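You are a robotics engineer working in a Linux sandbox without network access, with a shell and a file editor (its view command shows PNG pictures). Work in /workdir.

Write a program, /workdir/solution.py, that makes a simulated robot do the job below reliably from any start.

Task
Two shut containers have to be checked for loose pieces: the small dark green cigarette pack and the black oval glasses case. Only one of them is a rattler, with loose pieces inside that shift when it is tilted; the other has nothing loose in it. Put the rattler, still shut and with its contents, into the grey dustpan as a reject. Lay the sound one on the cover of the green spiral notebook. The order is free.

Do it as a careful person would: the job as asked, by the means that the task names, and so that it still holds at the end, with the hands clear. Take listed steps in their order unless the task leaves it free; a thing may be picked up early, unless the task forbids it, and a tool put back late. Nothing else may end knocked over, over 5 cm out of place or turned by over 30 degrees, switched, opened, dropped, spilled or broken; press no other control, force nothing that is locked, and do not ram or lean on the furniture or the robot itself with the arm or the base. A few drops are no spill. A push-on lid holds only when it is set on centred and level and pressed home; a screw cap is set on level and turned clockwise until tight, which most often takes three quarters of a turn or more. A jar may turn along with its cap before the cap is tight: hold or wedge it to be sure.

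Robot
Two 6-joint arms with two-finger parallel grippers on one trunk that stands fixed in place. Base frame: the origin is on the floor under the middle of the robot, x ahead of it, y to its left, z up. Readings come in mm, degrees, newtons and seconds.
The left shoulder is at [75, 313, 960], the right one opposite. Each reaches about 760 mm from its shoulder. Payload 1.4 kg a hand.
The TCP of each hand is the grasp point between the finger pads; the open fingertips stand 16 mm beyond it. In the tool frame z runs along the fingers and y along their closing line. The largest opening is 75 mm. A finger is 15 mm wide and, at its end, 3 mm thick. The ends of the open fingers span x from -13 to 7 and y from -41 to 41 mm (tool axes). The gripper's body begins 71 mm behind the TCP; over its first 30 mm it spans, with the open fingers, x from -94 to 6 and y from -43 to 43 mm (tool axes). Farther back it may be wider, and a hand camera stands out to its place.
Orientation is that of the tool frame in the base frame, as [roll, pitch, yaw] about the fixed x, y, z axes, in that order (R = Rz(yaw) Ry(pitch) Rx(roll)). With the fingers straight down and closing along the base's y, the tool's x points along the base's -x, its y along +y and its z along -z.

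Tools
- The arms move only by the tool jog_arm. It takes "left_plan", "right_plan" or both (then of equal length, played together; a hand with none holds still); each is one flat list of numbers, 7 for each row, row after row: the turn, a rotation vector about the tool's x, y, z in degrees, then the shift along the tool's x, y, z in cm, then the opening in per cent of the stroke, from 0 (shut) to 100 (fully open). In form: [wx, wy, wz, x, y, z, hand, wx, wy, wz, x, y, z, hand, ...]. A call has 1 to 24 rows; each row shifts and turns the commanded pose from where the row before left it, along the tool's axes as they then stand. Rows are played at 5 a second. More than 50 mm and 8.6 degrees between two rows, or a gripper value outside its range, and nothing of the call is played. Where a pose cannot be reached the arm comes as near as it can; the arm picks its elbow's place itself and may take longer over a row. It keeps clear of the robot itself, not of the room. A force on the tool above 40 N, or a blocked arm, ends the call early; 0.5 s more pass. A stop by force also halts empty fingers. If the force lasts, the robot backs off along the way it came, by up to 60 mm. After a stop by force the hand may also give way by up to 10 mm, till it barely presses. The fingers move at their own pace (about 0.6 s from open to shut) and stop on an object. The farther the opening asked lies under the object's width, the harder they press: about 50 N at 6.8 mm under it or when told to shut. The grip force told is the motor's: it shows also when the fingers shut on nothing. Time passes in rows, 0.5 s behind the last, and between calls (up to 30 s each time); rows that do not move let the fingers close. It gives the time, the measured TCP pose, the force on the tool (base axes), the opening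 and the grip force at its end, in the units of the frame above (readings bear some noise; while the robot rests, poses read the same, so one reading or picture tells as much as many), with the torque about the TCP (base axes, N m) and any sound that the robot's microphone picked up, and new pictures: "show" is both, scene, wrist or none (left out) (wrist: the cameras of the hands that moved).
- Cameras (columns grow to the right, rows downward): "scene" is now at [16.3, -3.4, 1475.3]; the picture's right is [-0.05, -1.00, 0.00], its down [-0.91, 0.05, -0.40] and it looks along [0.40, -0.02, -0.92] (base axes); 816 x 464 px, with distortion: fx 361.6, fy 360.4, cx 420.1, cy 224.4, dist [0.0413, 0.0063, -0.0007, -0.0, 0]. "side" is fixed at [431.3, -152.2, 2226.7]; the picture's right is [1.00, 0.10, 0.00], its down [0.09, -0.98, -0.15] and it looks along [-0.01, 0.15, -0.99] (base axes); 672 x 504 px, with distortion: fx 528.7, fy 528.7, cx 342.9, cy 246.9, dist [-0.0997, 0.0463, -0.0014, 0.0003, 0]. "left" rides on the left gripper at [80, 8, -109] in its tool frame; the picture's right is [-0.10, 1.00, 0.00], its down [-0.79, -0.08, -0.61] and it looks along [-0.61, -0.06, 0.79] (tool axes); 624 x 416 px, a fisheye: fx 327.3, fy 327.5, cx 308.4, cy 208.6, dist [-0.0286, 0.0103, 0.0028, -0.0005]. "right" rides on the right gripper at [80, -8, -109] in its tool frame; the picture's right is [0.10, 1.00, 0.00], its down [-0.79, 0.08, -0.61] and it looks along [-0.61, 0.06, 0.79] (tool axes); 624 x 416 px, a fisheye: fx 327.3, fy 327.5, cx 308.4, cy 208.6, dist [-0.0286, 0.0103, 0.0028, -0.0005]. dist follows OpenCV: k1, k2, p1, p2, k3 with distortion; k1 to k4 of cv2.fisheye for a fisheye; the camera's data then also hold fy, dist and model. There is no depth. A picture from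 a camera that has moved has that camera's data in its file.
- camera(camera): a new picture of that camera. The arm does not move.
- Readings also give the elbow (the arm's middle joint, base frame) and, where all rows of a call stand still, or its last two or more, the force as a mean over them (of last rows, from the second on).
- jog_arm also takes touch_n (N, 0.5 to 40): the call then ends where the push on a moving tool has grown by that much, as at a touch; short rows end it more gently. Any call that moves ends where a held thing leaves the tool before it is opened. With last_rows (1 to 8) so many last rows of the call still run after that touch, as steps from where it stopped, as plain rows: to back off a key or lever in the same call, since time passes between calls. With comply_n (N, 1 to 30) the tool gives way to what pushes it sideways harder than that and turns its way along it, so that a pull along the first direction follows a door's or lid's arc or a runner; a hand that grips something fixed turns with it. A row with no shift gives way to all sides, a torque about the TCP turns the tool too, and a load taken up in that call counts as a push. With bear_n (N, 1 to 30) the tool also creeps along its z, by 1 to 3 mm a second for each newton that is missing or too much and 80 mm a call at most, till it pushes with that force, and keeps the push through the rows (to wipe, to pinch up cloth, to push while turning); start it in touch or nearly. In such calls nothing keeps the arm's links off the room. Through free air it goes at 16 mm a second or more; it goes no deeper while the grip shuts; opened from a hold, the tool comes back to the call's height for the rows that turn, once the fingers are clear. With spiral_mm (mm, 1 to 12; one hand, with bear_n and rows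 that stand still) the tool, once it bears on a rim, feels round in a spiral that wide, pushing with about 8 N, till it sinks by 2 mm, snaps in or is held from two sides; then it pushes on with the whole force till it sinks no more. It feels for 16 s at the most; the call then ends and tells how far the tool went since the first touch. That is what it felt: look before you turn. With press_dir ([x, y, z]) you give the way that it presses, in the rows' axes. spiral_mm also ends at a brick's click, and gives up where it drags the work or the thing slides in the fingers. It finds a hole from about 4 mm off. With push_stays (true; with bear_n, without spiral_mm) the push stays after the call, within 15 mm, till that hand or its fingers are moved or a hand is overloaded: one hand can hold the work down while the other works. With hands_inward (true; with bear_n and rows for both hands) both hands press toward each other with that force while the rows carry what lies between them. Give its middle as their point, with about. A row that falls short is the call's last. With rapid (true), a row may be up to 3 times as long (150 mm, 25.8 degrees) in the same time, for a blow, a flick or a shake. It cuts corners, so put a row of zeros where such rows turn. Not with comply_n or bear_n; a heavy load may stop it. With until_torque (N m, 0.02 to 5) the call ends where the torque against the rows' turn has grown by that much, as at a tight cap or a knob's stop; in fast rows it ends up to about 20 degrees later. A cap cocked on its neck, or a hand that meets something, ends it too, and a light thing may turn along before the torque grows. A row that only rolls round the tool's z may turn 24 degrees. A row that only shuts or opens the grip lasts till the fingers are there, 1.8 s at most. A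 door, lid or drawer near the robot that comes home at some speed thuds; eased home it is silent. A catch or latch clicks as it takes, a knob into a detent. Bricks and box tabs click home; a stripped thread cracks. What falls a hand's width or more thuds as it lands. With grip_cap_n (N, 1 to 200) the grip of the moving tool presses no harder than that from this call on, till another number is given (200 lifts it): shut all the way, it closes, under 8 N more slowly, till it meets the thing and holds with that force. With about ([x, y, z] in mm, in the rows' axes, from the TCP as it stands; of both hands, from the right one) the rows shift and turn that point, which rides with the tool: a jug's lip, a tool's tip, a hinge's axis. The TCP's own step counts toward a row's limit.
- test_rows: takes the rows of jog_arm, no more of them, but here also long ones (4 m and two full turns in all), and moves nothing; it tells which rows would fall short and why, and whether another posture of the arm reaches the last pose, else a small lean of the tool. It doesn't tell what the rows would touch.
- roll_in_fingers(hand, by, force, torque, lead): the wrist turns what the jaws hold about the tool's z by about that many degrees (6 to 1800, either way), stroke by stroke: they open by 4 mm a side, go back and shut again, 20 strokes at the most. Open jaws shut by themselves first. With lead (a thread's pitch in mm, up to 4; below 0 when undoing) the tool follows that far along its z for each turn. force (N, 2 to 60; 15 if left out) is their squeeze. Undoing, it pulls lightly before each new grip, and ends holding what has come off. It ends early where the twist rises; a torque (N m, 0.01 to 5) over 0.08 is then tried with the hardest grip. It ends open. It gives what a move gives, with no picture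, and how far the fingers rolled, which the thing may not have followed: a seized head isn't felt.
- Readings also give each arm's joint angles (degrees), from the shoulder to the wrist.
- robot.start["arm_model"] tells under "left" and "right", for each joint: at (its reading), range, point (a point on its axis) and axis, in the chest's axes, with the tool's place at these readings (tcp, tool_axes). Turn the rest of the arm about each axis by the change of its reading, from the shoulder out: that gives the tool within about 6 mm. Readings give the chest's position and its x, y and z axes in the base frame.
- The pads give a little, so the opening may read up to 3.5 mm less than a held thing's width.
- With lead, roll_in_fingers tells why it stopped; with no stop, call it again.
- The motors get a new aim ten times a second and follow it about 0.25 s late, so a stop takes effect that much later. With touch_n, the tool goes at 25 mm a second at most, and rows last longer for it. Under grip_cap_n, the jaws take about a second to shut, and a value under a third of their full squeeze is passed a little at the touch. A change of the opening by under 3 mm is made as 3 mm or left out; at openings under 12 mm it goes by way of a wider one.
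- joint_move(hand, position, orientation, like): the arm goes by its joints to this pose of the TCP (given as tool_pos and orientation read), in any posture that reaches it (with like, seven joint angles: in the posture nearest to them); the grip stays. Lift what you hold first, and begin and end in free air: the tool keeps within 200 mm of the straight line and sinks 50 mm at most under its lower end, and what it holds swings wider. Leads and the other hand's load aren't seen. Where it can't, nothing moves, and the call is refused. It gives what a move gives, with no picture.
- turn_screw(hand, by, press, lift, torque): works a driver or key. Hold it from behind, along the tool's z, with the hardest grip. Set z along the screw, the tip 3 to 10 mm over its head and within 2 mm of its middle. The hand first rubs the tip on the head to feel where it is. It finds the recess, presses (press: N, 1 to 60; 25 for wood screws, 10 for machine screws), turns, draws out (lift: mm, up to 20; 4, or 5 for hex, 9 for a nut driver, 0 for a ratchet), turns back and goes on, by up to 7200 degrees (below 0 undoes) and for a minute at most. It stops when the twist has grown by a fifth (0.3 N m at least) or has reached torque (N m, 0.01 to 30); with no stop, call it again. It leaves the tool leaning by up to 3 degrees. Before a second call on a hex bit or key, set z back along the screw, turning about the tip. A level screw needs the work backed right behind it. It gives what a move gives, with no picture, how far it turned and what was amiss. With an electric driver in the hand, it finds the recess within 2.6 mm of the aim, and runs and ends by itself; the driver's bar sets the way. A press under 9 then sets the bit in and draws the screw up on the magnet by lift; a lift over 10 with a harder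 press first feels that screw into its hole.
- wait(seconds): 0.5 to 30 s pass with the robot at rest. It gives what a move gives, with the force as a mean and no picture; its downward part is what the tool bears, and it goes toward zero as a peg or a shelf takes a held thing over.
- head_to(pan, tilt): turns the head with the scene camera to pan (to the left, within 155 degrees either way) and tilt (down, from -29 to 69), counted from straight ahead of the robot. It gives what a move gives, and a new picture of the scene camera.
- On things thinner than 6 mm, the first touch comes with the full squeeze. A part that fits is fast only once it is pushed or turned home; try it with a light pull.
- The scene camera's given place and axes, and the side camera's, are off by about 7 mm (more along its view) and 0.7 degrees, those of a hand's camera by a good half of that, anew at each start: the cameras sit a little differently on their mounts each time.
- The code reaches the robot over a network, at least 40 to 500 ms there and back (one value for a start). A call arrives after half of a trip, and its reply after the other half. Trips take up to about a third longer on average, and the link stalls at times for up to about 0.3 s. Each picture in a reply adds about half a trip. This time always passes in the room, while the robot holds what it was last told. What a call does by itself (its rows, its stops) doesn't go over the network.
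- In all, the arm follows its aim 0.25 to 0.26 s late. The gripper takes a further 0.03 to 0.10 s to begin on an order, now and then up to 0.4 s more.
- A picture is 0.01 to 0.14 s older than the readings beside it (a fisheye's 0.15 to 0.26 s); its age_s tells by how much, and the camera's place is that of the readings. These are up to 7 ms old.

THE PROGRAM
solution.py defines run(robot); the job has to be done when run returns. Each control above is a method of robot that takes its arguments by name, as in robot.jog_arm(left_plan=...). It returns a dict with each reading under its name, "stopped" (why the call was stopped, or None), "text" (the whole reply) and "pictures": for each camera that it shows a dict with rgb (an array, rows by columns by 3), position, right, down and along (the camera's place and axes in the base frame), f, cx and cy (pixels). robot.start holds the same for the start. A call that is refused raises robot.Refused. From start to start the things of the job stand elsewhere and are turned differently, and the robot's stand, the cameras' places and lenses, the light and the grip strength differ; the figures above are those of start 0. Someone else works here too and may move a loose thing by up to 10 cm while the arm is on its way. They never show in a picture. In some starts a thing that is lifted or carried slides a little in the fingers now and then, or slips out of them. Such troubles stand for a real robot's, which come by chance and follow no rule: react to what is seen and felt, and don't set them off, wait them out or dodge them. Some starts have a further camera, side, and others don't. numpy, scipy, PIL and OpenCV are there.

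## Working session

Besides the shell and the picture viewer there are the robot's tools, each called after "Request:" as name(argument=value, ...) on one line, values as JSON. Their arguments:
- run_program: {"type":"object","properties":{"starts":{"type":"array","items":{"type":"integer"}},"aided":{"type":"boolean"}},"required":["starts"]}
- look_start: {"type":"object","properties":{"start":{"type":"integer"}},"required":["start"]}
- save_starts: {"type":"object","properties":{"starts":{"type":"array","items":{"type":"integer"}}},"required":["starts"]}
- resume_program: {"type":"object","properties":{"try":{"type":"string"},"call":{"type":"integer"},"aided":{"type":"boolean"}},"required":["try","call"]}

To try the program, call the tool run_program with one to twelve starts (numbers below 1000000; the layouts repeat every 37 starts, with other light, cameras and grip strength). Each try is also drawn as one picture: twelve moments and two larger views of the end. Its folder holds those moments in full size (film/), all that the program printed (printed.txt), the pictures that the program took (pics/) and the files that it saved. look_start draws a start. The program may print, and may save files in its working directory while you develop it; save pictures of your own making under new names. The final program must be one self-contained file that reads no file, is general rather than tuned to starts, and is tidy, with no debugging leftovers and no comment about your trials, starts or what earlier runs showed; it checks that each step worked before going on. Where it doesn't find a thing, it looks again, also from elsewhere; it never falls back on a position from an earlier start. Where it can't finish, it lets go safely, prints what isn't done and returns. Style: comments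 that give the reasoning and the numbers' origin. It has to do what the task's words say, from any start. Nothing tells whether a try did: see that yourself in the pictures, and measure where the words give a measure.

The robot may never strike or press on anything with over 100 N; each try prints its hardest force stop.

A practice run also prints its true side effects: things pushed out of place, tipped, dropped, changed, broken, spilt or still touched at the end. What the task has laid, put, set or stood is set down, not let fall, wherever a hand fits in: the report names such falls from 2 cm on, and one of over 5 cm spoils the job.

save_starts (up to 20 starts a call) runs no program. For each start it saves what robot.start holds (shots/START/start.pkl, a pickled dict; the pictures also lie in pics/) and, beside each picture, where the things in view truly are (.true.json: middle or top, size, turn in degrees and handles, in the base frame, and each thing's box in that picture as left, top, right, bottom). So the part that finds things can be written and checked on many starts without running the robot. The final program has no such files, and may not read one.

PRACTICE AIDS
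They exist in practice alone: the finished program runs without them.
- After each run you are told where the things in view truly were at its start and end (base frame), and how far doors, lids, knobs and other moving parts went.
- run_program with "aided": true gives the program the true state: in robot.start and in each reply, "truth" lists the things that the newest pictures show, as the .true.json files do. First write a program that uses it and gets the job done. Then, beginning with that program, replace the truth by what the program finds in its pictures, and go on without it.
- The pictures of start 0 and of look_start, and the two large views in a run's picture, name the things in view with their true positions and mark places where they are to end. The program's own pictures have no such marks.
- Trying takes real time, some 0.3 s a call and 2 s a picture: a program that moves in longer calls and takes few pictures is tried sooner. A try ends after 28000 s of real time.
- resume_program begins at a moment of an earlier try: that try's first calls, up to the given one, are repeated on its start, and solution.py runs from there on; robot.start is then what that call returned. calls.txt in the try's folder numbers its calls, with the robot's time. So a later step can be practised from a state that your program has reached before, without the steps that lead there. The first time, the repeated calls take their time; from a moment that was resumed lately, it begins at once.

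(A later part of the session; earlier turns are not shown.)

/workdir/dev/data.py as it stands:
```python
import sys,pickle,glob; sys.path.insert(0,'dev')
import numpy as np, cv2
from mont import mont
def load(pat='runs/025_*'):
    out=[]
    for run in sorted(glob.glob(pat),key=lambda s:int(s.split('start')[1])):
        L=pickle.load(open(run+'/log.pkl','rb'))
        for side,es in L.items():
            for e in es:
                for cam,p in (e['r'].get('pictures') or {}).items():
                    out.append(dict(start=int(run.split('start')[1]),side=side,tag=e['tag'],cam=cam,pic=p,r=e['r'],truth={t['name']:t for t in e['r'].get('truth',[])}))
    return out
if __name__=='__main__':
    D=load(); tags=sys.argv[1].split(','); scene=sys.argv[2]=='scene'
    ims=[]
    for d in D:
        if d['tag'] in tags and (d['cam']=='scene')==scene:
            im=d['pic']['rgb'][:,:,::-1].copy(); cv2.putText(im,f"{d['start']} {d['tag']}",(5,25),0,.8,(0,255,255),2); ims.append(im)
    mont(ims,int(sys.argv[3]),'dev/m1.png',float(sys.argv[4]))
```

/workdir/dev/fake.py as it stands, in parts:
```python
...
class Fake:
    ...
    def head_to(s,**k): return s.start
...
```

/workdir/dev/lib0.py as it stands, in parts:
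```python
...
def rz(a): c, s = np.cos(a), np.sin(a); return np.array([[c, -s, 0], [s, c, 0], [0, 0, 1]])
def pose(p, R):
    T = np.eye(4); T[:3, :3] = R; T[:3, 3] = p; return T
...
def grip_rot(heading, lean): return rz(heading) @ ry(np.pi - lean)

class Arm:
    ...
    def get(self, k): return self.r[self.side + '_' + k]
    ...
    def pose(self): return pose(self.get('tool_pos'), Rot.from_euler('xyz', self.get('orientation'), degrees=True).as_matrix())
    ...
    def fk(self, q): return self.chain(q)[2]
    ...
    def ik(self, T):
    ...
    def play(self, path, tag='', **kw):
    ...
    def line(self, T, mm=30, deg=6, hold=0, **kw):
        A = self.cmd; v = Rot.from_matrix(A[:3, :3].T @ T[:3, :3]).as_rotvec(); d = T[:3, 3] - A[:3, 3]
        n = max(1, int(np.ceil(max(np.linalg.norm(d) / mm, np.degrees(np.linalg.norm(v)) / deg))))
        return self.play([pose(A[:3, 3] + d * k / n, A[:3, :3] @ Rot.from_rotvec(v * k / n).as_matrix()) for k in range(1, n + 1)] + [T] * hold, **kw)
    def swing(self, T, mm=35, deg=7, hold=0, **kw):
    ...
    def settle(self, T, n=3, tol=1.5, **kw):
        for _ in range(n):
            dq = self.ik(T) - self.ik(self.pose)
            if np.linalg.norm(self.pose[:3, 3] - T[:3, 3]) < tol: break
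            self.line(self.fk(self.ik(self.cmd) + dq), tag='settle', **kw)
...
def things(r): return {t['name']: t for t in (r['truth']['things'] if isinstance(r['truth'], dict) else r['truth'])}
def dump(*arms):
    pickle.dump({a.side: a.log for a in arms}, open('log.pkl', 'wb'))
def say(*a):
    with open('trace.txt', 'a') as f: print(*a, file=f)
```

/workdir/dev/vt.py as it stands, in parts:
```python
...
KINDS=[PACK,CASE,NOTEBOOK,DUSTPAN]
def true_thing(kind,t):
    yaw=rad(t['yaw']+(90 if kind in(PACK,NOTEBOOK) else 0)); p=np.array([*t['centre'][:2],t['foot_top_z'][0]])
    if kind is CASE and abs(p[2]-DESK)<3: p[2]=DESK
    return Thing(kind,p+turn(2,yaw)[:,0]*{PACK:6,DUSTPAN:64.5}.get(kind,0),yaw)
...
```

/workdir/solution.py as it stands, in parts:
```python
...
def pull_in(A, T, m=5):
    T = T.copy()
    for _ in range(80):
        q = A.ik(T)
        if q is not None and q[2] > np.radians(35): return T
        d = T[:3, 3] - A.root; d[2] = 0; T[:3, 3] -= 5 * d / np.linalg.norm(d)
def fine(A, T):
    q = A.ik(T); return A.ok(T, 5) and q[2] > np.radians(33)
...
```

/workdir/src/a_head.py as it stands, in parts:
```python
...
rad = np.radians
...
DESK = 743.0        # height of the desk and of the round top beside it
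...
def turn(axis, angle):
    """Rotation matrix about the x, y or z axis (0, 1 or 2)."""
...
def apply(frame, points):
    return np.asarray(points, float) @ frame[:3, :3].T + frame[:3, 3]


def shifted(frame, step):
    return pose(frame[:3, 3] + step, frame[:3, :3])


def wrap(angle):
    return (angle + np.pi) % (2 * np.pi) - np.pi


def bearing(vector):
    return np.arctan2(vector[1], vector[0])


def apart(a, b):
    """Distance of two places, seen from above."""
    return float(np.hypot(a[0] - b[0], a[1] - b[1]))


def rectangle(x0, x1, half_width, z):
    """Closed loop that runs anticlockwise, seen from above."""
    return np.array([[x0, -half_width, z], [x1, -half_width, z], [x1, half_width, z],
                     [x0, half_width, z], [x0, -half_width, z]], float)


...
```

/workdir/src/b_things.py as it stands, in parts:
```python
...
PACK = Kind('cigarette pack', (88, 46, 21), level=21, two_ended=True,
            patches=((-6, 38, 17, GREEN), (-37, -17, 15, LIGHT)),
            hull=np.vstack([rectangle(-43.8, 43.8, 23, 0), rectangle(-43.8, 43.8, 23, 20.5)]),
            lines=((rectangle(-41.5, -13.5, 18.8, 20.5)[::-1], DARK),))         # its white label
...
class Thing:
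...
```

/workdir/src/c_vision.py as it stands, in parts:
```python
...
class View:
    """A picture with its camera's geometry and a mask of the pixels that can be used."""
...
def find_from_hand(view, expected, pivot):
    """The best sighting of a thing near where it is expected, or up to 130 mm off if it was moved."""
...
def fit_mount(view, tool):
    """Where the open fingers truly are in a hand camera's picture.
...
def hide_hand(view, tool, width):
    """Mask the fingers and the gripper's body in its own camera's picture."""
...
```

View /workdir/dev/m1.png

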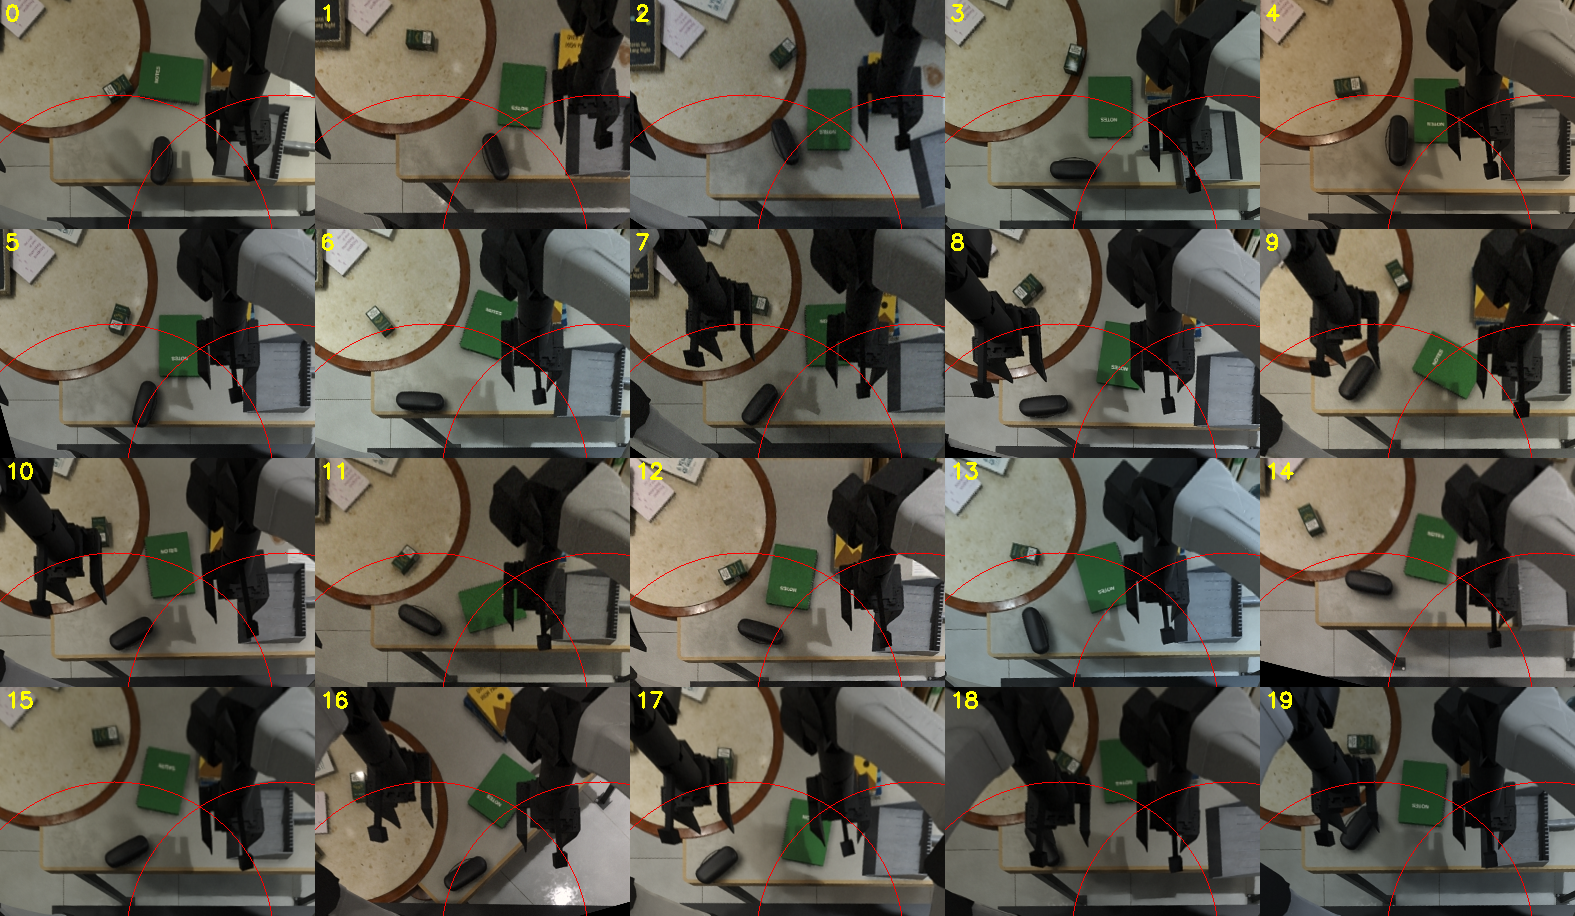

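View /workdir/dev/m2.png

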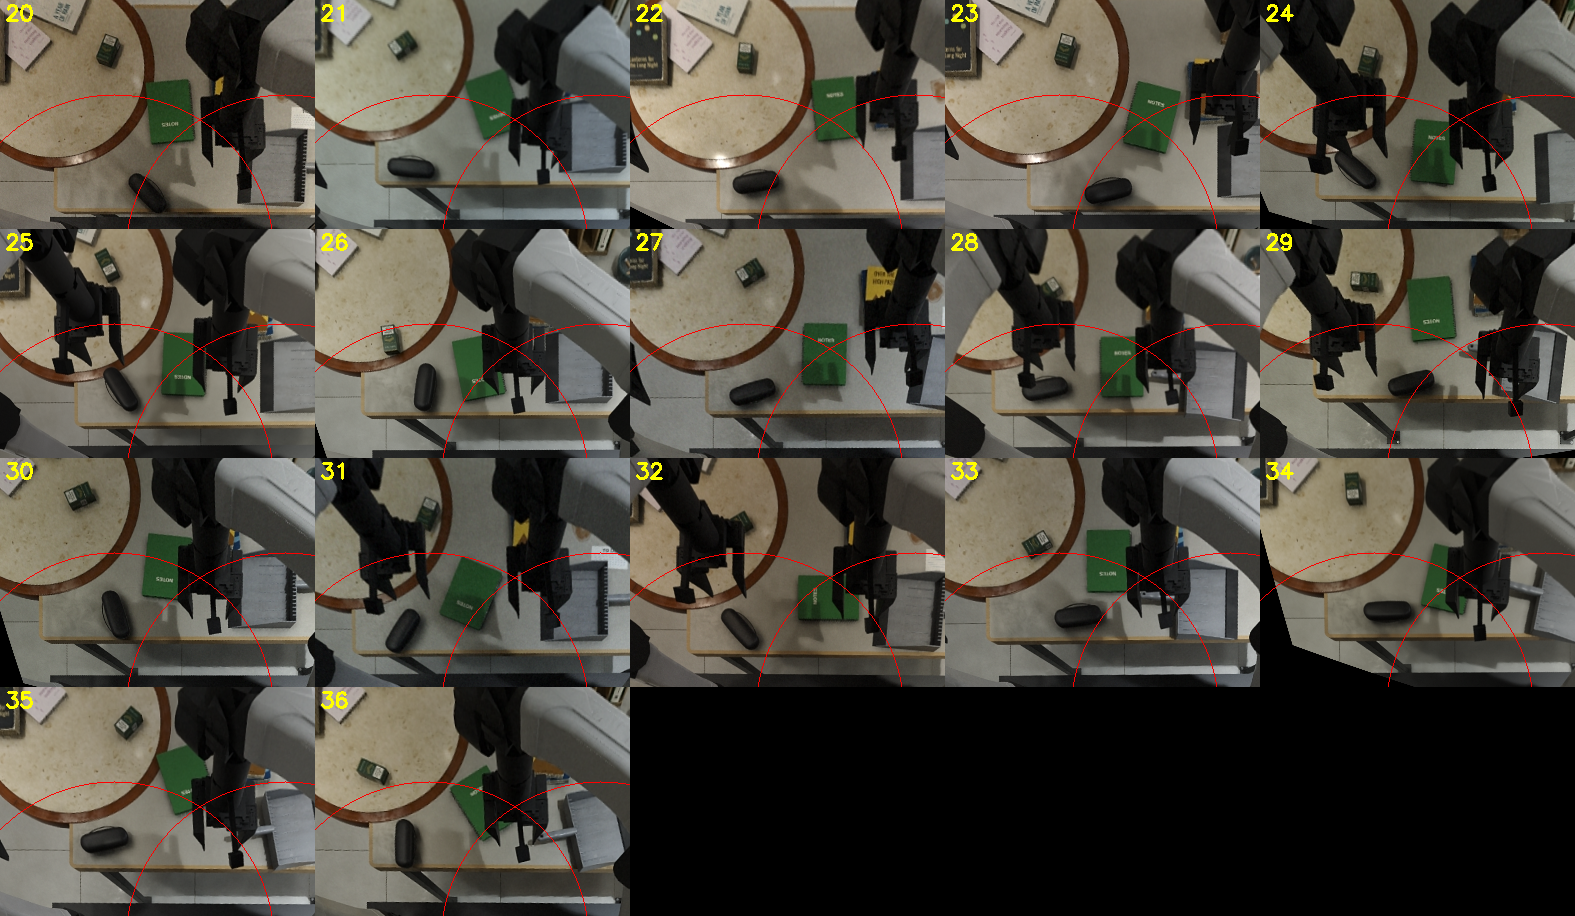

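```bash
cd /workdir
python - <<'E'
import pickle,sys
sys.path.insert(0,'dev')
import numpy as np
from lib0 import *
class R: pass
w=0
for n in range(37):
    r=R(); r.start=pickle.load(open(f'shots/{n}/start.pkl','rb'))
    for s in('left','right'):
        A=Arm(r,s); w=max(w,np.linalg.norm(A.fk(A.q)[:3,3]-A.pose[:3,3]))
print(w, [k for k in r.start])
L=pickle.load(open('runs/025_start1/log.pkl','rb'))
e=L['left'][2]['r']; print({k:v for k,v in e.items() if k not in('pictures','truth','text')}); print(e['text'])
print(r.start['arm_model']['left'])
E
head -30 runs/020_start12/trace.txt; cat runs/020_start12/calls.txt | head -5
```

```text
0.6466322701247798 ['stopped', 'text', 'time_s', 'left_tool_pos', 'left_orientation', 'left_contact_force', 'left_moment', 'left_width', 'left_grasp_force', 'left_joint angles', 'left_elbow', 'right_tool_pos', 'right_orientation', 'right_contact_force', 'right_moment', 'right_width', 'right_grasp_force', 'right_joint angles', 'right_elbow', 'chest position', 'chest axes', 'head pan, tilt', 'pictures', 'arm_model']
{'stopped': None, 'time_s': 8.6, 'left_tool_pos': [343.8, 45.6, 871.3], 'left_orientation': [-179.4, 0.0, -161.3], 'left_contact_force': [-2.4, 1.2, 0.2], 'left_moment': [-0.02, 0.03, -0.1], 'left_width': 75.0, 'left_grasp_force': 0.0, 'left_joint angles': [36.3, 32.2, 0.0, 88.0, 59.3, 89.6, 55.0], 'left_elbow': [190.0, 204.9, 1183.0], 'right_tool_pos': [146.2, -572.0, 1002.8], 'right_orientation': [-179.7, 1.9, 107.9], 'right_contact_force': [0.7, -2.4, 0.1], 'right_moment': [-0.04, 0.03, 0.0], 'right_width': 75.0, 'right_grasp_force': 0.1, 'right_joint angles': [-72.2, 10.9, 0.0, 87.1, 80.1, 90.3, -0.1], 'right_elbow': [80.9, -366.9, 1218.9], "left joints allow a turn about the tool's z of": [180.0, -60.0], 'chest position':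 [0.1, -0.0, 959.9], 'chest axes': [[1.0, -0.0001, 0.0], [0.0001, 1.0, 0.0], [0.0, 0.0, 1.0]], 'head pan, tilt': [4.9, 54.9]}
time_s: 8.6
left_tool_pos: [343.8, 45.6, 871.3]
left_orientation: [-179.4, 0.0, -161.3]
left_contact_force: [-2.4, 1.2, 0.2]
left_moment: [-0.02, 0.03, -0.1]
left_width: 75.0
left_grasp_force: 0.0
left_joint angles: [36.3, 32.2, 0.0, 88.0, 59.3, 89.6, 55.0]
left_elbow: [190.0, 204.9, 1183.0]
right_tool_pos: [146.2, -572.0, 1002.8]
right_orientation: [-179.7, 1.9, 107.9]
right_contact_force: [0.7, -2.4, 0.1]
right_moment: [-0.04, 0.03, 0.0]
right_width: 75.0
right_grasp_force: 0.1
right_joint angles: [-72.2, 10.9, 0.0, 87.1, 80.1, 90.3, -0.1]
right_elbow: [80.9, -366.9, 1218.9]
left joints allow a turn about the tool's z of: [180.0, -60.0]
chest position: [0.1, -0.0, 959.9]
chest axes: [[1.0, -0.0001, 0.0], [0.0001, 1.0, 0.0], [0.0, 0.0, 1.0]]
head pan, tilt: [4.9, 54.9]
{'at': [-50.14, 3.1, 0.0, 97.81, 78.7, 90.72, -49.91], 'range': [[-148.0, 173.0], [-88.0, 118.0], [0.0, 0.0], [2.0, 175.0], [-88.0, 88.0], [2.0, 178.0], [-118.0, 118.0]], 'point': [[60.0, 300.0, -40.9], [72.8, 315.3, 0.0], [72.8, 315.3, 0.0], [82.0, 326.3, 263.6], [243.4, 519.7, 276.2], [269.0, 550.4, 202.4], [243.5, 520.5, 166.9]], 'axis': [[0.0, 0.0, -1.0], [-0.7676, 0.6409, 0.0], [0.0, 0.0, 0.0], [-0.7676, 0.6409, 0.0], [-0.7676, 0.6409, 0.0], [0.6409, 0.7676, 0.0068], [0.0053, -0.0133, 0.9999]], 'slides': [False, False, False, False, False, False, False], 'tcp': [198.8, 522.1, 36.1], 'tool_axes': [[-1.0, -0.0041, 0.0053], [-0.004, 0.9999, 0.0133], [-0.0053, 0.0133, -0.9999]]}
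l t        t39.0 cmd[477. 159. 948.] err[-4.4  0.9 -0.4] F[-5.74, -1.68, -0.25] w46.0 g6.8 
l          t40.6 cmd[545. 356. 811.] err[ 0.2 -2.1  3. ] F[-13.3, -2.5, 0.3] w46.0 g6.5 
l          t42.2 cmd[545. 356. 751.] err[ 3.1 -1.7 11.4] F[-3.9, 0.0, 3.0] w46.0 g5.3 
l laid     t43.8 cmd[545. 356. 751.] err[ 3.2 -1.9 12.1] F[-0.15, -0.31, 0.28] w74.9 g0.1 
PACK laid [548.0, 351.0, 753.0] -170.0 0
l          t44.9 cmd[545. 356. 811.] err[-5.  -0.6 -7.8] F[0.8, -0.6, -2.9] w74.9 g0.1 
l          t47.4 cmd[593. 353. 807.] err[-1.1 -1.7 -6.7] F[9.6, 1.6, -1.1] w39.0 g0.2 
l behind   t49.1 cmd[593. 353. 762.] err[ 2.4 -1.1  6. ] F[6.0, -0.1, 0.6] w14.8 g0.0 
PACK behind [548.0, 351.0, 753.0] -170.0 0
l push     t51.1 cmd[569. 349. 762.] err[7.6 1.  2.4] F[6.2, 0.0, -0.4] w0.0 g0.1 
PACK push25 [542.0, 350.0, 753.0] -171.0 0
l push     t52.5 cmd[554. 346. 762.] err[7.8 2.5 2.6] F[4.7, 0.6, 0.4] w0.0 g0.0 
PACK push40 [528.0, 349.0, 753.0] -171.0 0
l push     t54.0 cmd[539. 343. 762.] err[8.2 2.2 2. ] F[4.3, 1.1, 0.7] w0.0 g0.2 
PACK push55 [513.0, 347.0, 753.0] -172.0 0
l          t55.0 cmd[549. 345. 812.] err[-5.3  0.9 -8.7] F[1.0, 0.0, -3.5] w0.0 g0.2 
l          t56.6 cmd[513. 347. 811.] err[1.  3.3 3. ] F[3.4, 0.9, 0.3] w74.9 g0.2 
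l          t58.0 cmd[513. 347. 756.] err[2.6 2.6 5.1] F[-1.5, -0.7, 2.8] w74.9 g0.1 
l shut     t61.4 cmd[513. 347. 756.] err[4.7 3.1 5. ] F[0.77, 0.18, 1.56] w45.6 g9.7 
l          t62.6 cmd[513. 347. 821.] err[-5.1  1.2 -6.1] F[-0.3, -0.3, -2.9] w45.6 g10.0 
l t        t64.6 cmd[ 462.  471. 1028.] err[ 1.   2.5 -6.2] F[5.2, -1.37, 0.17] w45.6 g9.8 
l          t66.3 cmd[545. 356. 811.] err[ 0.2 -5.3  3.9] F[-10.8, -2.1, -1.0] w45.6 g10.8 
l          t67.9 cmd[545. 356. 751.] err[ 3.5 -2.9 10. ] F[1.7, -1.5, 3.9] w45.6 g10.1 
l laid     t69.1 cmd[545. 356. 751.] err[-7.6 -4.9 11.6] F[-1.51, -0.8, 4.84] w74.1 g0.0 
PACK laid [549.0, 349.0, 753.0] -171.0 0
l          t70.2 cmd[545. 356. 811.] err[-3.8 -3.1 -7. ] F[6.3, 1.0, -2.4] w74.5 g0.1 
l          t72.0 cmd[594. 350. 807.] err[-3.8 -0.9 -6.6] F[9.7, 1.0, -1.5] w52.6 g0.1 
l behind   t73.4 cmd[594. 350. 762.] err[ 3.  -1.5  7.3] F[5.7, 0.8, 1.0] w31.6 g0.1 
PACK behind [547.0, 349.0, 753.0] -170.0 0
l push     t75.2 cmd[570. 346. 762.] err[8.2 1.  2.1] F[1.0, 0.2, 1.4] w0.0 g20.5 
1 4.4 s jog_arm
2 7.3 s jog_arm
3 8.4 s head_to
4 13.5 s jog_arm
5 14.9 s jog_arm
```

```bash
cd /workdir; cat > src/d_arm.py <<'E'
# -------------------------------------------------------------------------------------- arms

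class Trouble(Exception):
    """A step did not work. The job goes on from a fresh look."""


class Reach:
    """Kinematics of one arm. Lengths and limits are those of robot.start['arm_model'].

    The joints are: swivel, shoulder, elbow, wrist pitch, wrist yaw and roll.
    """
    OFFSET, UPPER, FORE, BEND, WRIST = 20.0, 264.0, 252.3, rad(13.76), 74.0
    TCP = np.array([44.0, 0.0, 166.3])      # from the last two joints, in the tool's axes
    # 5 degrees inside the limits. The elbow stays 19 degrees short of straight, where it is singular.
    LOW, HIGH = rad([-100, -83, 33, -83, -83, -113]), rad([100, 113, 170, 83, 83, 113])

    def __init__(self, side):
        self.side = side
        self.outward = 1 if side == 'left' else -1
        self.root = np.array([60.0, 300.0 * self.outward, 960.0])

    def links(self, q):
        """The places of shoulder, elbow, wrist and last joints, and the tool's pose."""
        swivel = turn(2, q[0])
        joints = [self.root + swivel[:, 0] * self.OFFSET]
        for length, pitch in ((self.UPPER, q[1]), (self.FORE, q[1] + q[2] - self.BEND), (self.WRIST, sum(q[1:4]))):
            joints.append(joints[-1] + swivel @ [np.sin(pitch), 0, np.cos(pitch)] * length)
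        axes = swivel @ turn(1, sum(q[1:4])) @ turn(0, q[4]) @ turn(2, q[5])
        return joints, pose(joints[-1] + axes @ self.TCP, axes)

    def angles(self, tool):
        """Joint angles for a pose, elbow up. Out of reach, the elbow comes out straight."""
        x, y, z = tool[:3, 3] - tool[:3, :3] @ self.TCP - self.root
        swivel = np.arctan2(y, x)
        axes = turn(2, -swivel) @ tool[:3, :3]
        pitch = np.arctan2(axes[0, 2], axes[2, 2]) % (2 * np.pi)
        out, up = np.hypot(x, y) - self.OFFSET - self.WRIST * np.sin(pitch), z - self.WRIST * np.cos(pitch)
        bend = np.arccos(np.clip((out ** 2 + up ** 2 - self.UPPER ** 2 - self.FORE ** 2)
                                 / (2 * self.UPPER * self.FORE), -1, 1))
        shoulder = np.arctan2(out, up) - np.arctan2(self.FORE * np.sin(bend), self.UPPER + self.FORE * np.cos(bend))
        elbow = bend + self.BEND
        return np.array([swivel, shoulder, elbow, pitch - shoulder - elbow,
                         -np.arcsin(np.clip(axes[1, 2], -1, 1)), np.arctan2(axes[1, 0], axes[1, 1])])

    def slack(self, tool):
        """How far the tightest joint is from its limit; below zero the pose is out of reach."""
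        q = self.angles(tool)
        return min((q - self.LOW).min(), (self.HIGH - q).min())

    def inward(self, place):
        """Level direction from a place toward the arm's root."""
        return (self.root - place) * [1, 1, 0] / apart(self.root, place)

    def within_reach(self, tool):
        """The pose, drawn toward the robot as far as the elbow needs it."""
        while self.angles(tool)[2] < self.LOW[2] and apart(tool[:3, 3], self.root) > 200:
            tool = shifted(tool, 4 * self.inward(tool[:3, 3]))
        return tool
E
cat > dev/e15.py <<'E'
def tool_of(r,side): return pose(r[side+'_tool_pos'],Rotation.from_euler('xyz',r[side+'_orientation'],degrees=True).as_matrix())
def run(robot):
    L, R = Arm(robot, 'left'), Arm(robot, 'right')
    go = dict(mm=70, deg=14, rapid=True)
    def tp(tag):
        T=things(L.r); c=T.get('cigarette pack'); say('PACK',tag,c and (c['centre'],c['yaw'],c['tilt']), 'tip', np.round(apply(L.pose,TIP)))
    TIP=np.array([1.5,0,17])
    try:
        L.swing(L.fk(np.radians([20,10,88,80,0,0])), hold=1, show='wrist', tag='first', **go)
        m,q=fit_mount(View(L.r['pictures']['left']),L.pose); say('mount',m,q)
        L.r = robot.head_to(pan=15, tilt=55); T = {**things(robot.start),**things(L.r)}
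        c = T['cigarette pack']; a = np.radians(c['yaw'] + 90); p = np.array(c['centre'], float) + 6 * np.array([np.cos(a), np.sin(a), 0]); p[2]=DESK
        th=Thing(PACK,p,a); tilt=np.eye(3)
        L.grip=0
        def press_pose(pt, least=0):
            h=bearing(pt-L.root)
            for l in range(least, 64, 1):
                Rm = tilt.T@grip_rot(h, np.radians(l)) @ rz(np.pi / 2 * (1 if p[1] > 330 else -1))
                D = pose(pt - Rm @ TIP, Rm)
                if fine(L, D) and L.ik(D)[2]>np.radians(42): break
            return pull_in(L,D),l
        def look():
            v=View(L.r['pictures']['left']); v.place=v.place-L.pose[:3,:3]@m; hide_hand(v,L.pose,L.get('width'))
            s=find_from_hand(v,th,L.pose[:3,3]); say('fit',s.thing.place.round(),np.degrees(s.thing.yaw).round(),'q%.2f s%.2f'%(s.quality,s.seen),Rotation.from_matrix(s.tilt).as_rotvec(degrees=True).round(1)); return s
        D,l=press_pose(th.place+[0,0,21+60]); L.swing(D,hold=2,show='wrist',tag='hi%d'%l,**go); s=look(); th=s.thing; tilt=s.tilt; tp('hi')
        D,l=press_pose(th.place+[0,0,21]); D=shifted(D,[0,0,18]); L.swing(D,tag='lo%d'%l); L.settle(D,n=1,show='wrist'); 
        if 'left' not in (L.r.get('pictures') or {}): L.play([L.cmd],show='wrist')
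        s=look(); th=s.thing; tp('lo')
        down=lambda: [float(v) for v in L.cmd[:3,:3].T@[0,0,-1]]
        L.play([L.cmd]*10,bear_n=FORCE,press_dir=down(),show='wrist',tag='bear'); tp('bear')
        L.cmd=L.pose
        pt=apply(L.pose,TIP); d=(L.root-pt)*[1,1,0]; r=np.linalg.norm(d); d/=r
        for k in range(3):
            A=L.cmd; Rm=A[:3,:3]
            L.line(shifted(A,d*40),mm=8,bear_n=FORCE,press_dir=down(),show='wrist',tag='drag'); tp('drag')
        L.cmd=L.pose
        L.line(shifted(L.cmd,[0,0,50]),show='wrist',tag='up'); tp('up')
    finally:
        dump(L, R)
FORCE=4
E
cat src/a_head.py src/b_things.py src/c_vision.py dev/lib0.py dev/e15.py > solution.py; python -c "import solution"
```

```text
(no output)
```

Request:
run_program(starts=[14,9], aided=true)

```text
start 14: the program crashed; ended at 3 s after 2 calls; force stops 0; side effects: none; picture: runs/026_start14/film.png
truly, at the start (base frame, mm): cigarette pack middle [709.0, 509.0, 753.0], turned -66.0 degrees; dustpan middle [470.0, -240.0, 775.0], turned -86.0 degrees; glasses case middle [496.0, 307.0, 763.0], turned 79.0 degrees; notebook middle [621.0, 99.0, 749.0], turned -103.0 degrees
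truly, at the end (base frame, mm): cigarette pack middle [709.0, 509.0, 753.0], turned -66.0 degrees; dustpan middle [470.0, -240.0, 775.0], turned -86.0 degrees; glasses case middle [496.0, 307.0, 763.0], turned 79.0 degrees; notebook middle [621.0, 99.0, 749.0], turned -103.0 degrees
Traceback (most recent call last):
  File "solution.py", line 532, in run
    D,l=press_pose(th.place+[0,0,21+60]); L.swing(D,hold=2,show='wrist',tag='hi%d'%l,**go); s=look(); th=s.thing; tilt=s.tilt; tp('hi')
        ~~~~~~~~~~^^^^^^^^^^^^^^^^^^^^^^
  File "solution.py", line 527, in press_pose
    if fine(L, D) and L.ik(D)[2]>np.radians(42): break
       ^^^^
NameError: name 'fine' is not defined. Did you mean: 'refine'?

start 9: the program crashed; ended at 4 s after 2 calls; force stops 0; side effects: none; picture: runs/026_start9/film.png
truly, at the start (base frame, mm): cigarette pack middle [762.0, 202.0, 753.0], turned -61.0 degrees; dustpan middle [473.0, -318.0, 775.0], turned 90.0 degrees; glasses case middle [418.0, 340.0, 763.0], turned -34.0 degrees; notebook middle [466.0, 34.0, 749.0], turned -28.0 degrees
truly, at the end (base frame, mm): cigarette pack middle [762.0, 202.0, 753.0], turned -61.0 degrees; dustpan middle [473.0, -318.0, 775.0], turned 90.0 degrees; glasses case middle [418.0, 340.0, 763.0], turned -34.0 degrees; notebook middle [466.0, 34.0, 749.0], turned -28.0 degrees
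Traceback (most recent call last):
  File "solution.py", line 532, in run
    D,l=press_pose(th.place+[0,0,21+60]); L.swing(D,hold=2,show='wrist',tag='hi%d'%l,**go); s=look(); th=s.thing; tilt=s.tilt; tp('hi')
        ~~~~~~~~~~^^^^^^^^^^^^^^^^^^^^^^
  File "solution.py", line 527, in press_pose
    if fine(L, D) and L.ik(D)[2]>np.radians(42): break
       ^^^^
NameError: name 'fine' is not defined. Did you mean: 'refine'?
```

```bash
cd /workdir; sed -n '1,10p' dev/e14.py >> dev/lib0.py; tail -12 dev/lib0.py; cat src/a_head.py src/b_things.py src/c_vision.py dev/lib0.py dev/e15.py > solution.py; python -m pyflakes solution.py 2>&1 | head
```

```text
def say(*a):
    with open('trace.txt', 'a') as f: print(*a, file=f)
def pull_in(A, T, m=5):
    T = T.copy()
    for _ in range(80):
        q = A.ik(T)
        if q is not None and q[2] > np.radians(35): return T
        d = T[:3, 3] - A.root; d[2] = 0; T[:3, 3] -= 5 * d / np.linalg.norm(d)
def fine(A, T):
    q = A.ik(T); return A.ok(T, 5) and q[2] > np.radians(33)
def back(T, d): return pose(T[:3, 3] - d * T[:3, 2], T[:3, :3])
def grasp(A, p, axis, leans):
python3.13: No module named pyflakes
```

```bash
cd /workdir; sed -i '$d' dev/lib0.py; cat src/a_head.py src/b_things.py src/c_vision.py dev/lib0.py dev/e15.py > solution.py; python -c "import solution"
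```

```text
(no output)
```

Request:
run_program(starts=[14,9], aided=true)

```text
start 14: the program ran to its end; ended at 17 s after 10 calls; force stops 0; side effects: none; picture: runs/027_start14/film.png
truly, at the start (base frame, mm): cigarette pack middle [709.0, 509.0, 753.0], turned -66.0 degrees; dustpan middle [470.0, -240.0, 775.0], turned -86.0 degrees; glasses case middle [496.0, 307.0, 763.0], turned 79.0 degrees; notebook middle [621.0, 99.0, 749.0], turned -103.0 degrees
truly, at the end (base frame, mm): cigarette pack middle [710.0, 509.0, 753.0], turned -66.0 degrees; dustpan middle [470.0, -240.0, 775.0], turned -86.0 degrees; glasses case middle [496.0, 307.0, 763.0], turned 79.0 degrees; notebook middle [621.0, 99.0, 749.0], turned -103.0 degrees; cigarette pack lid middle [748.0, 526.0, 756.0], turned to 0.0 degrees (shut 0.0, open 150.0); cover of the pale pink paperback book middle [973.0, 639.0, 751.0], turned to -0.0 degrees (shut 0.0, open 180.0); front half of the pale pink paperback book middle [973.0, 639.0, 749.0], turned to -0.0 degrees (shut 0.0, open 180.0); pale pink paperback book middle [974.0, 639.0, 745.0], turned -41.0 degrees; front half of the black paperback book middle [926.0, 739.0, 765.0], turned to -0.0 degrees (shut 0.0, open 180.0); cover of the black paperback book middle [926.0, 739.0, 771.0], turned to -0.0 degrees (shut 0.0, open 180.0); black paperback book middle [926.0, 739.0, 755.0], turned -91.0 degrees
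truly, parts that move: cigarette pack lid turns from 0 (shut) to 150 (open) degrees: -0 at the start, -0 to -0 on the way, 0 at the end; cover of the pale pink paperback book turns from 0 (shut) to 180 (open) degrees: -0 at the start, -0 to -0 on the way, -0 at the end; front half of the pale pink paperback book turns from 0 (shut) to 180 (open) degrees: -0 at the start, -0 to -0 on the way, -0 at the end; cover of the black paperback book turns from 0 (shut) to 180 (open) degrees: -0 at the start, -0 to -0 on the way, -0 at the end; front half of the black paperback book turns from 0 (shut) to 180 (open) degrees: -0 at the start, -0 to -0 on the way, -0 at the end; cover of the white paperback book turns from 0 (shut) to 180 (open) degrees: -0 at the start, -0 to -0 on the way, -0 at the end; front half of the white paperback book turns from 0 (shut) to 180 (open) degrees: -0 at the start, -0 to -0 on the way, -0 at the end

start 9: the program ran to its end; ended at 22 s after 10 calls; force stops 0; side effects: none; picture: runs/027_start9/film.png
truly, at the start (base frame, mm): cigarette pack middle [762.0, 202.0, 753.0], turned -61.0 degrees; dustpan middle [473.0, -318.0, 775.0], turned 90.0 degrees; glasses case middle [418.0, 340.0, 763.0], turned -34.0 degrees; notebook middle [466.0, 34.0, 749.0], turned -28.0 degrees
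truly, at the end (base frame, mm): cigarette pack middle [755.0, 202.0, 753.0], turned -61.0 degrees; dustpan middle [473.0, -318.0, 775.0], turned 90.0 degrees; glasses case middle [418.0, 340.0, 763.0], turned -34.0 degrees; notebook middle [466.0, 34.0, 749.0], turned -28.0 degrees; cigarette pack lid middle [792.0, 223.0, 756.0], turned to 0.0 degrees (shut 0.0, open 150.0); yellow paperback book middle [698.0, -112.0, 765.0], turned -94.0 degrees; front half of the yellow paperback book middle [698.0, -112.0, 772.0], turned to -0.0 degrees (shut 0.0, open 180.0); cover of the yellow paperback book middle [698.0, -112.0, 775.0], turned to -0.0 degrees (shut 0.0, open 180.0); cover of the blue paperback book middle [700.0, -115.0, 760.0], turned to -0.0 degrees (shut 0.0, open 180.0); front half of the blue paperback book middle [700.0, -115.0, 756.0], turned to -0.0 degrees (shut 0.0, open 180.0); blue paperback book middle [700.0, -115.0, 747.0], turned -86.0 degrees
truly, parts that move: cigarette pack lid turns from 0 (shut) to 150 (open) degrees: -0 at the start, -0 to -0 on the way, 0 at the end; cover of the yellow paperback book turns from 0 (shut) to 180 (open) degrees: -0 at the start, -0 to -0 on the way, -0 at the end; front half of the yellow paperback book turns from 0 (shut) to 180 (open) degrees: -0 at the start, -0 to -0 on the way, -0 at the end; cover of the blue paperback book turns from 0 (shut) to 180 (open) degrees: -0 at the start, -0 to -0 on the way, -0 at the end; front half of the blue paperback book turns from 0 (shut) to 180 (open) degrees: -0 at the start, -0 to -0 on the way, -0 at the end; cover of the white paperback book turns from 0 (shut) to 180 (open) degrees: -0 at the start, -0 to -0 on the way, -0 at the end; front half of the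 white paperback book turns from 0 (shut) to 180 (open) degrees: -0 at the start, -0 to -0 on the way, -0 at the end
```

```bash
cd /workdir; cat runs/027_*/trace.txt | cut -c1-220
```

```text
l first    t1.4 cmd[ 324.  396. 1004.] err[-0.7 -0.8 -0.3] F[-1.4, -0.1, -1.0] w75.1 g0.0 
mount [-6.20026554 -0.21961781  1.62723491] 0.9565217391304348
l hi42     t5.7 cmd[704. 507. 837.] err[-1.8  0.7  3.7] F[-9.28, -2.01, 0.76] w0.0 g38.6 
fit [719. 511. 748.] 23.0 q0.87 s1.00 [-0.1 -0.7  0. ]
PACK hi ([709.0, 509.0, 753.0], -66.0, 0) tip [713. 512. 828.]
l lo43     t7.0 cmd[708. 506. 800.] err[0.4 2.  9. ] F[-1.4, -0.2, 1.7] w0.0 g38.2 
l settle   t7.9 cmd[708. 504. 791.] err[1.3 1.4 9.7] F[-1.6, -0.4, 1.6] w0.0 g38.9 
fit [717. 510. 748.] 23.0 q0.86 s0.93 [-0.6 -0.7  0. ]
PACK lo ([709.0, 509.0, 753.0], -66.0, 0) tip [719. 511. 788.]
l bear     t10.8 cmd[708. 504. 791.] err[ 6.3  2.9 -8.4] F[-5.12, -0.99, 3.66] w0.0 g38.6 
PACK bear ([709.0, 509.0, 753.0], -66.0, 0) tip [725. 512. 771.]
l drag     t12.5 cmd[676. 495. 783.] err[14.2  5.9 -1.7] F[7.8, 2.6, 1.8] w0.0 g38.7 
PACK drag ([709.0, 509.0, 753.0], -66.0, 0) tip [702. 506. 770.]
l drag     t14.2 cmd[638. 483. 783.] err[  7.8   3.9 -22.8] F[1.0, 0.6, 1.6] w0.0 g38.9 
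PACK drag ([710.0, 509.0, 753.0], -66.0, 0) tip [657. 492. 748.]
l drag     t15.9 cmd[600. 471. 783.] err[ 21.5   7.6 -23.9] F[5.8, 2.6, 0.2] w0.0 g38.9 
PACK drag ([710.0, 509.0, 753.0], -66.0, 0) tip [633. 484. 748.]
l up       t17.1 cmd[621. 478. 809.] err[-23.2  -5.5 -42.3] F[7.2, 1.2, -4.3] w0.0 g38.4 
PACK up ([710.0, 509.0, 753.0], -66.0, 0) tip [608. 478. 754.]
l first    t1.7 cmd[ 324.  396. 1004.] err[ 0.3 -1.8 -2.1] F[2.6, 0.4, 0.5] w74.9 g0.1 
mount [1.55420286 0.28672995 0.59658484] 0.9492753623188406
l hi50     t7.1 cmd[755. 208. 835.] err[-2.9  3.1  3.1] F[-12.42, 0.48, 1.2] w0.0 g41.2 
fit [769. 203. 750.] 29.0 q0.82 s1.00 [ 2.2 -0.6  0. ]
PACK hi ([762.0, 202.0, 753.0], -61.0, 0) tip [764. 208. 827.]
l lo51     t9.1 cmd[756. 207. 800.] err[0.1 1.3 7.2] F[-9.3, 1.2, 1.8] w0.0 g41.0 
l settle   t10.3 cmd[756. 206. 792.] err[-1.7  1.2  2.4] F[-8.4, 2.1, 2.1] w0.0 g40.9 
fit [767. 203. 745.] 30.0 q0.82 s0.88 [ 1.8 -0.4  0. ]
PACK lo ([762.0, 202.0, 753.0], -61.0, 0) tip [767. 203. 784.]
l bear     t13.8 cmd[756. 206. 792.] err[  4.5   0.6 -12.6] F[-10.19, 0.42, 4.02] w0.0 g40.9 
PACK bear ([762.0, 202.0, 753.0], -61.0, 0) tip [774. 202. 769.]
l drag     t15.9 cmd[721. 212. 780.] err[13.3 -3.4 -1.3] F[7.6, -0.8, -0.4] w0.0 g40.8 
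PACK drag ([757.0, 202.0, 753.0], -61.0, 0) tip [748. 204. 769.]
l drag     t18.1 cmd[682. 217. 780.] err[19.6 -6.7 -3.2] F[5.3, -1.1, 2.1] w0.0 g40.9 
PACK drag ([755.0, 202.0, 753.0], -61.0, 0) tip [715. 206. 768.]
l drag     t20.3 cmd[642. 222. 780.] err[ 16.8  -6.8 -23.4] F[5.3, -1.4, -0.9] w0.0 g41.0 
PACK drag ([755.0, 202.0, 753.0], -61.0, 0) tip [673. 212. 747.]
l up       t22.0 cmd[659. 216. 806.] err[-19.4   2.3 -39.9] F[3.8, -0.8, -4.7] w0.0 g41.0 
PACK up ([755.0, 202.0, 753.0], -61.0, 0) tip [652. 214. 756.]
```

```bash
cd /workdir
cat > dev/lay.py <<'E'
exec(open('dev/vt.py').read()); exec(open('src/d_arm.py').read())
def layouts():
    out={}
    for n in range(37):
        t={}
        for f in glob.glob(f'shots/{n}/pics/*.true.json')+glob.glob(f'shots/{n+37}/pics/*.true.json'):
            for x in json.load(open(f))['things']: t[x['name']]=x
        out[n]={k:true_thing(k,t[k.name]) for k in KINDS if k.name in t}
    return out
LAY=layouts()
E
cat > dev/t7.py <<'E'
exec(open('dev/lay.py').read())
L=Reach('left'); rows=[]
for n,t in LAY.items():
    if PACK not in t: print(n,'no pack'); continue
    p=t[PACK]; az=bearing(p.place-L.root); d=np.degrees(wrap(2*(p.yaw-az))/2)
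    C=apply(p.frame,rectangle(-44,44,23,0)[:4]); r=np.hypot(*(C-L.root)[:,:2].T)
    rows.append((apart(p.place,L.root),n,d,np.sort(r).round(),np.degrees(az)))
for r in sorted(rows): print('%2d r=%.0f d=%4.0f corners %s az %.0f'%(r[1],r[0],r[2],r[3],r[4]))
E
python dev/t7.py
```

```text
12 r=505 d= -71 corners [470. 500. 515. 542.] az 6
26 r=529 d=  -8 corners [482. 489. 570. 576.] az 16
 4 r=548 d= -89 corners [526. 528. 572. 574.] az 7
13 r=559 d=  65 corners [520. 558. 563. 599.] az 12
 5 r=559 d= -15 corners [510. 524. 596. 608.] az -2
16 r=563 d= -17 corners [514. 529. 600. 612.] az 24
 0 r=564 d= -52 corners [519. 557. 574. 609.] az -4
11 r=565 d= -47 corners [518. 554. 580. 612.] az 8
33 r=580 d= -66 corners [542. 579. 585. 620.] az 7
 6 r=596 d=  24 corners [546. 566. 628. 646.] az 16
36 r=599 d=  50 corners [554. 591. 612. 646.] az 18
18 r=608 d=  59 corners [566. 607. 613. 651.] az -4
17 r=610 d= -10 corners [563. 572. 650. 658.] az 5
 7 r=615 d=  81 corners [587. 601. 633. 646.] az -3
10 r=628 d=   1 corners [584. 585. 672. 673.] az 2
32 r=638 d= -61 corners [597. 638. 641. 679.] az 2
 8 r=662 d= -54 corners [618. 657. 671. 707.] az 9
24 r=666 d= -16 corners [618. 631. 703. 715.] az 2
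31 r=669 d= -23 corners [619. 638. 701. 718.] az -1
19 r=674 d=  86 corners [649. 656. 695. 701.] az 3
28 r=675 d= -60 corners [634. 675. 679. 718.] az 4
23 r=680 d= -13 corners [632. 643. 718. 728.] az -3
 3 r=685 d= -11 corners [638. 648. 725. 733.] az -5
22 r=686 d=  -6 corners [640. 645. 728. 732.] az -0
14 r=688 d=   6 corners [642. 647. 730. 734.] az 18
29 r=696 d=  85 corners [671. 678. 717. 724.] az 2
20 r=705 d= -22 corners [655. 673. 738. 754.] az 1
15 r=708 d= -84 corners [682. 692. 728. 737.] az 2
 2 r=709 d= -37 corners [660. 689. 733. 759.] az -9
 9 r=714 d=  37 corners [665. 693. 737. 763.] az -8
 1 r=717 d=  85 corners [691. 699. 737. 744.] az 1
27 r=737 d= -56 corners [694. 734. 744. 781.] az -1
35 r=740 d= -37 corners [691. 720. 763. 789.] az -4
21 r=740 d= -62 corners [700. 742. 743. 782.] az 8
30 r=741 d= -74 corners [708. 732. 753. 776.] az 8
25 r=746 d=  25 corners [696. 717. 777. 796.] az 2
34 r=747 d=   1 corners [703. 704. 791. 792.] az 3
```

```bash
cd /workdir; cat > dev/e16.py <<'E'
def run(robot):
    L, R = Arm(robot, 'left'), Arm(robot, 'right')
    go = dict(mm=70, deg=14, rapid=True)
    def tp(tag,TIP):
        T=things(L.r); c=T.get('cigarette pack'); say('PACK',tag,c and (c['centre'],c['yaw'],c['tilt']), 'tip', np.round(apply(L.pose,TIP)))
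    try:
        L.swing(L.fk(np.radians([20,10,88,80,0,0])), hold=1, show='wrist', tag='first', **go)
        m,q=fit_mount(View(L.r['pictures']['left']),L.pose); say('mount',m,q)
        L.r = robot.head_to(pan=15, tilt=55); T = {**things(robot.start),**things(L.r)}
        c = T['cigarette pack']; a = np.radians(c['yaw'] + 90); p = np.array(c['centre'], float) + 6 * np.array([np.cos(a), np.sin(a), 0]); p[2]=DESK
        th=Thing(PACK,p,a); tilt=np.eye(3)
        def look():
            v=View(L.r['pictures']['left']); v.place=v.place-L.pose[:3,:3]@m; hide_hand(v,L.pose,L.get('width'))
            s=find_from_hand(v,th,L.pose[:3,3]); say('fit',s.thing.place.round(),np.degrees(s.thing.yaw).round(),'q%.2f s%.2f'%(s.quality,s.seen),Rotation.from_matrix(s.tilt).as_rotvec(degrees=True).round(1)); return s
        for name,grip,lean,roll,TIP in (('b',0,45,0,[5,0,17]),('d',100,45,14,None),('c',0,55,45,[5,1.5,17]),('a',0,15,0,[3,0,17])):
            L.grip=grip
            Rm=lambda: tilt.T@grip_rot(bearing(th.place-L.root), np.radians(lean)) @ rz(np.radians(roll))
            if TIP is None: TIP=max([[5,38,17],[5,-38,17]],key=lambda t:(Rm()@t)[2])
            out=-(L.root-th.place)*[1,1,0]; out/=np.linalg.norm(out)
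            at=lambda h: pull_in(L,pose(th.place+out*15+[0,0,21+h]-Rm()@TIP,Rm()))
            say('==',name)
            L.swing(at(45),hold=2,show='wrist',tag='hi',**go); s=look(); th=s.thing; tilt=s.tilt
            L.line(at(0),tag='lo'); tp('lo',TIP)
            L.line(shifted(L.cmd,[0,0,-25]),mm=10,show='wrist',tag='press'); tp('press',TIP)
            L.line(shifted(L.cmd,-out*45),mm=8,show='wrist',tag='drag'); tp('drag',TIP)
            L.line(shifted(L.cmd,[0,0,70]),tag='up')
        # camera height: lower it onto the round top at lean 70
        L.grip=0
        P=th.place*[1,1,0]+[70,110,DESK]; Rm=tilt.T@grip_rot(bearing(P-L.root),np.radians(70))
        L.swing(pose(P+[0,0,100],Rm),hold=1,show='both',tag='cam',**go); say('desk z by fit',th.place[2])
        for k in range(7):
            L.line(shifted(L.cmd,[0,0,-10]),mm=5,tag='cam'); say('camera centre',apply(L.pose,[80,8,-109]).round(1),L.get('orientation'))
        L.line(shifted(L.cmd,[0,0,70]),tag='up',show='both')
    finally:
        dump(L, R)
E
cat src/a_head.py src/b_things.py src/c_vision.py dev/lib0.py dev/e16.py > solution.py; python -c "import solution"
```

```text
(no output)
```

Request:
run_program(starts=[6], aided=true)

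```text
start 6: the program ran to its end; ended at 52 s after 31 calls; force stops 0; side effects: none; picture: runs/028_start6/film.png
truly, at the start (base frame, mm): cigarette pack middle [637.0, 470.0, 753.0], turned 130.0 degrees; dustpan middle [406.0, -320.0, 775.0], turned 85.0 degrees; glasses case middle [347.0, 321.0, 763.0], turned -93.0 degrees; notebook middle [623.0, 89.0, 749.0], turned -108.0 degrees
truly, at the end (base frame, mm): cigarette pack middle [635.0, 462.0, 753.0], turned 119.0 degrees; dustpan middle [406.0, -320.0, 775.0], turned 85.0 degrees; glasses case middle [347.0, 321.0, 763.0], turned -93.0 degrees; notebook middle [623.0, 89.0, 749.0], turned -108.0 degrees; cigarette pack lid middle [599.0, 442.0, 756.0], turned to 0.0 degrees (shut 0.0, open 150.0); cover of the pale pink paperback book middle [923.0, 639.0, 751.0], turned to -0.0 degrees (shut 0.0, open 180.0); front half of the pale pink paperback book middle [923.0, 639.0, 749.0], turned to -0.0 degrees (shut 0.0, open 180.0); pale pink paperback book middle [924.0, 639.0, 745.0], turned -41.0 degrees; cover of the black paperback book middle [876.0, 739.0, 771.0], turned to -0.0 degrees (shut 0.0, open 180.0); front half of the black paperback book middle [876.0, 739.0, 765.0], turned to -0.0 degrees (shut 0.0, open 180.0); black paperback book middle [876.0, 739.0, 755.0], turned -91.0 degrees; cover of the white paperback book middle [1040.0, 508.0, 754.0], turned to -0.0 degrees (shut 0.0, open 180.0); front half of the white paperback book middle [1040.0, 508.0, 751.0], turned to -0.0 degrees (shut 0.0, open 180.0); white paperback book middle [1040.0, 508.0, 746.0], turned -23.0 degrees
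truly, parts that move: cigarette pack lid turns from 0 (shut) to 150 (open) degrees: -0 at the start, -0 to 0.1 on the way, 0 at the end; cover of the pale pink paperback book turns from 0 (shut) to 180 (open) degrees: -0 at the start, -0 to -0 on the way, -0 at the end; front half of the pale pink paperback book turns from 0 (shut) to 180 (open) degrees: -0 at the start, -0 to -0 on the way, -0 at the end; cover of the black paperback book turns from 0 (shut) to 180 (open) degrees: -0 at the start, -0 to -0 on the way, -0 at the end; front half of the black paperback book turns from 0 (shut) to 180 (open) degrees: -0 at the start, -0 to -0 on the way, -0 at the end; cover of the white paperback book turns from 0 (shut) to 180 (open) degrees: -0 at the start, -0 to -0 on the way, -0 at the end; front half of the white paperback book turns from 0 (shut) to 180 (open) degrees: -0 at the start, -0 to -0 on the way, -0 at the end
```

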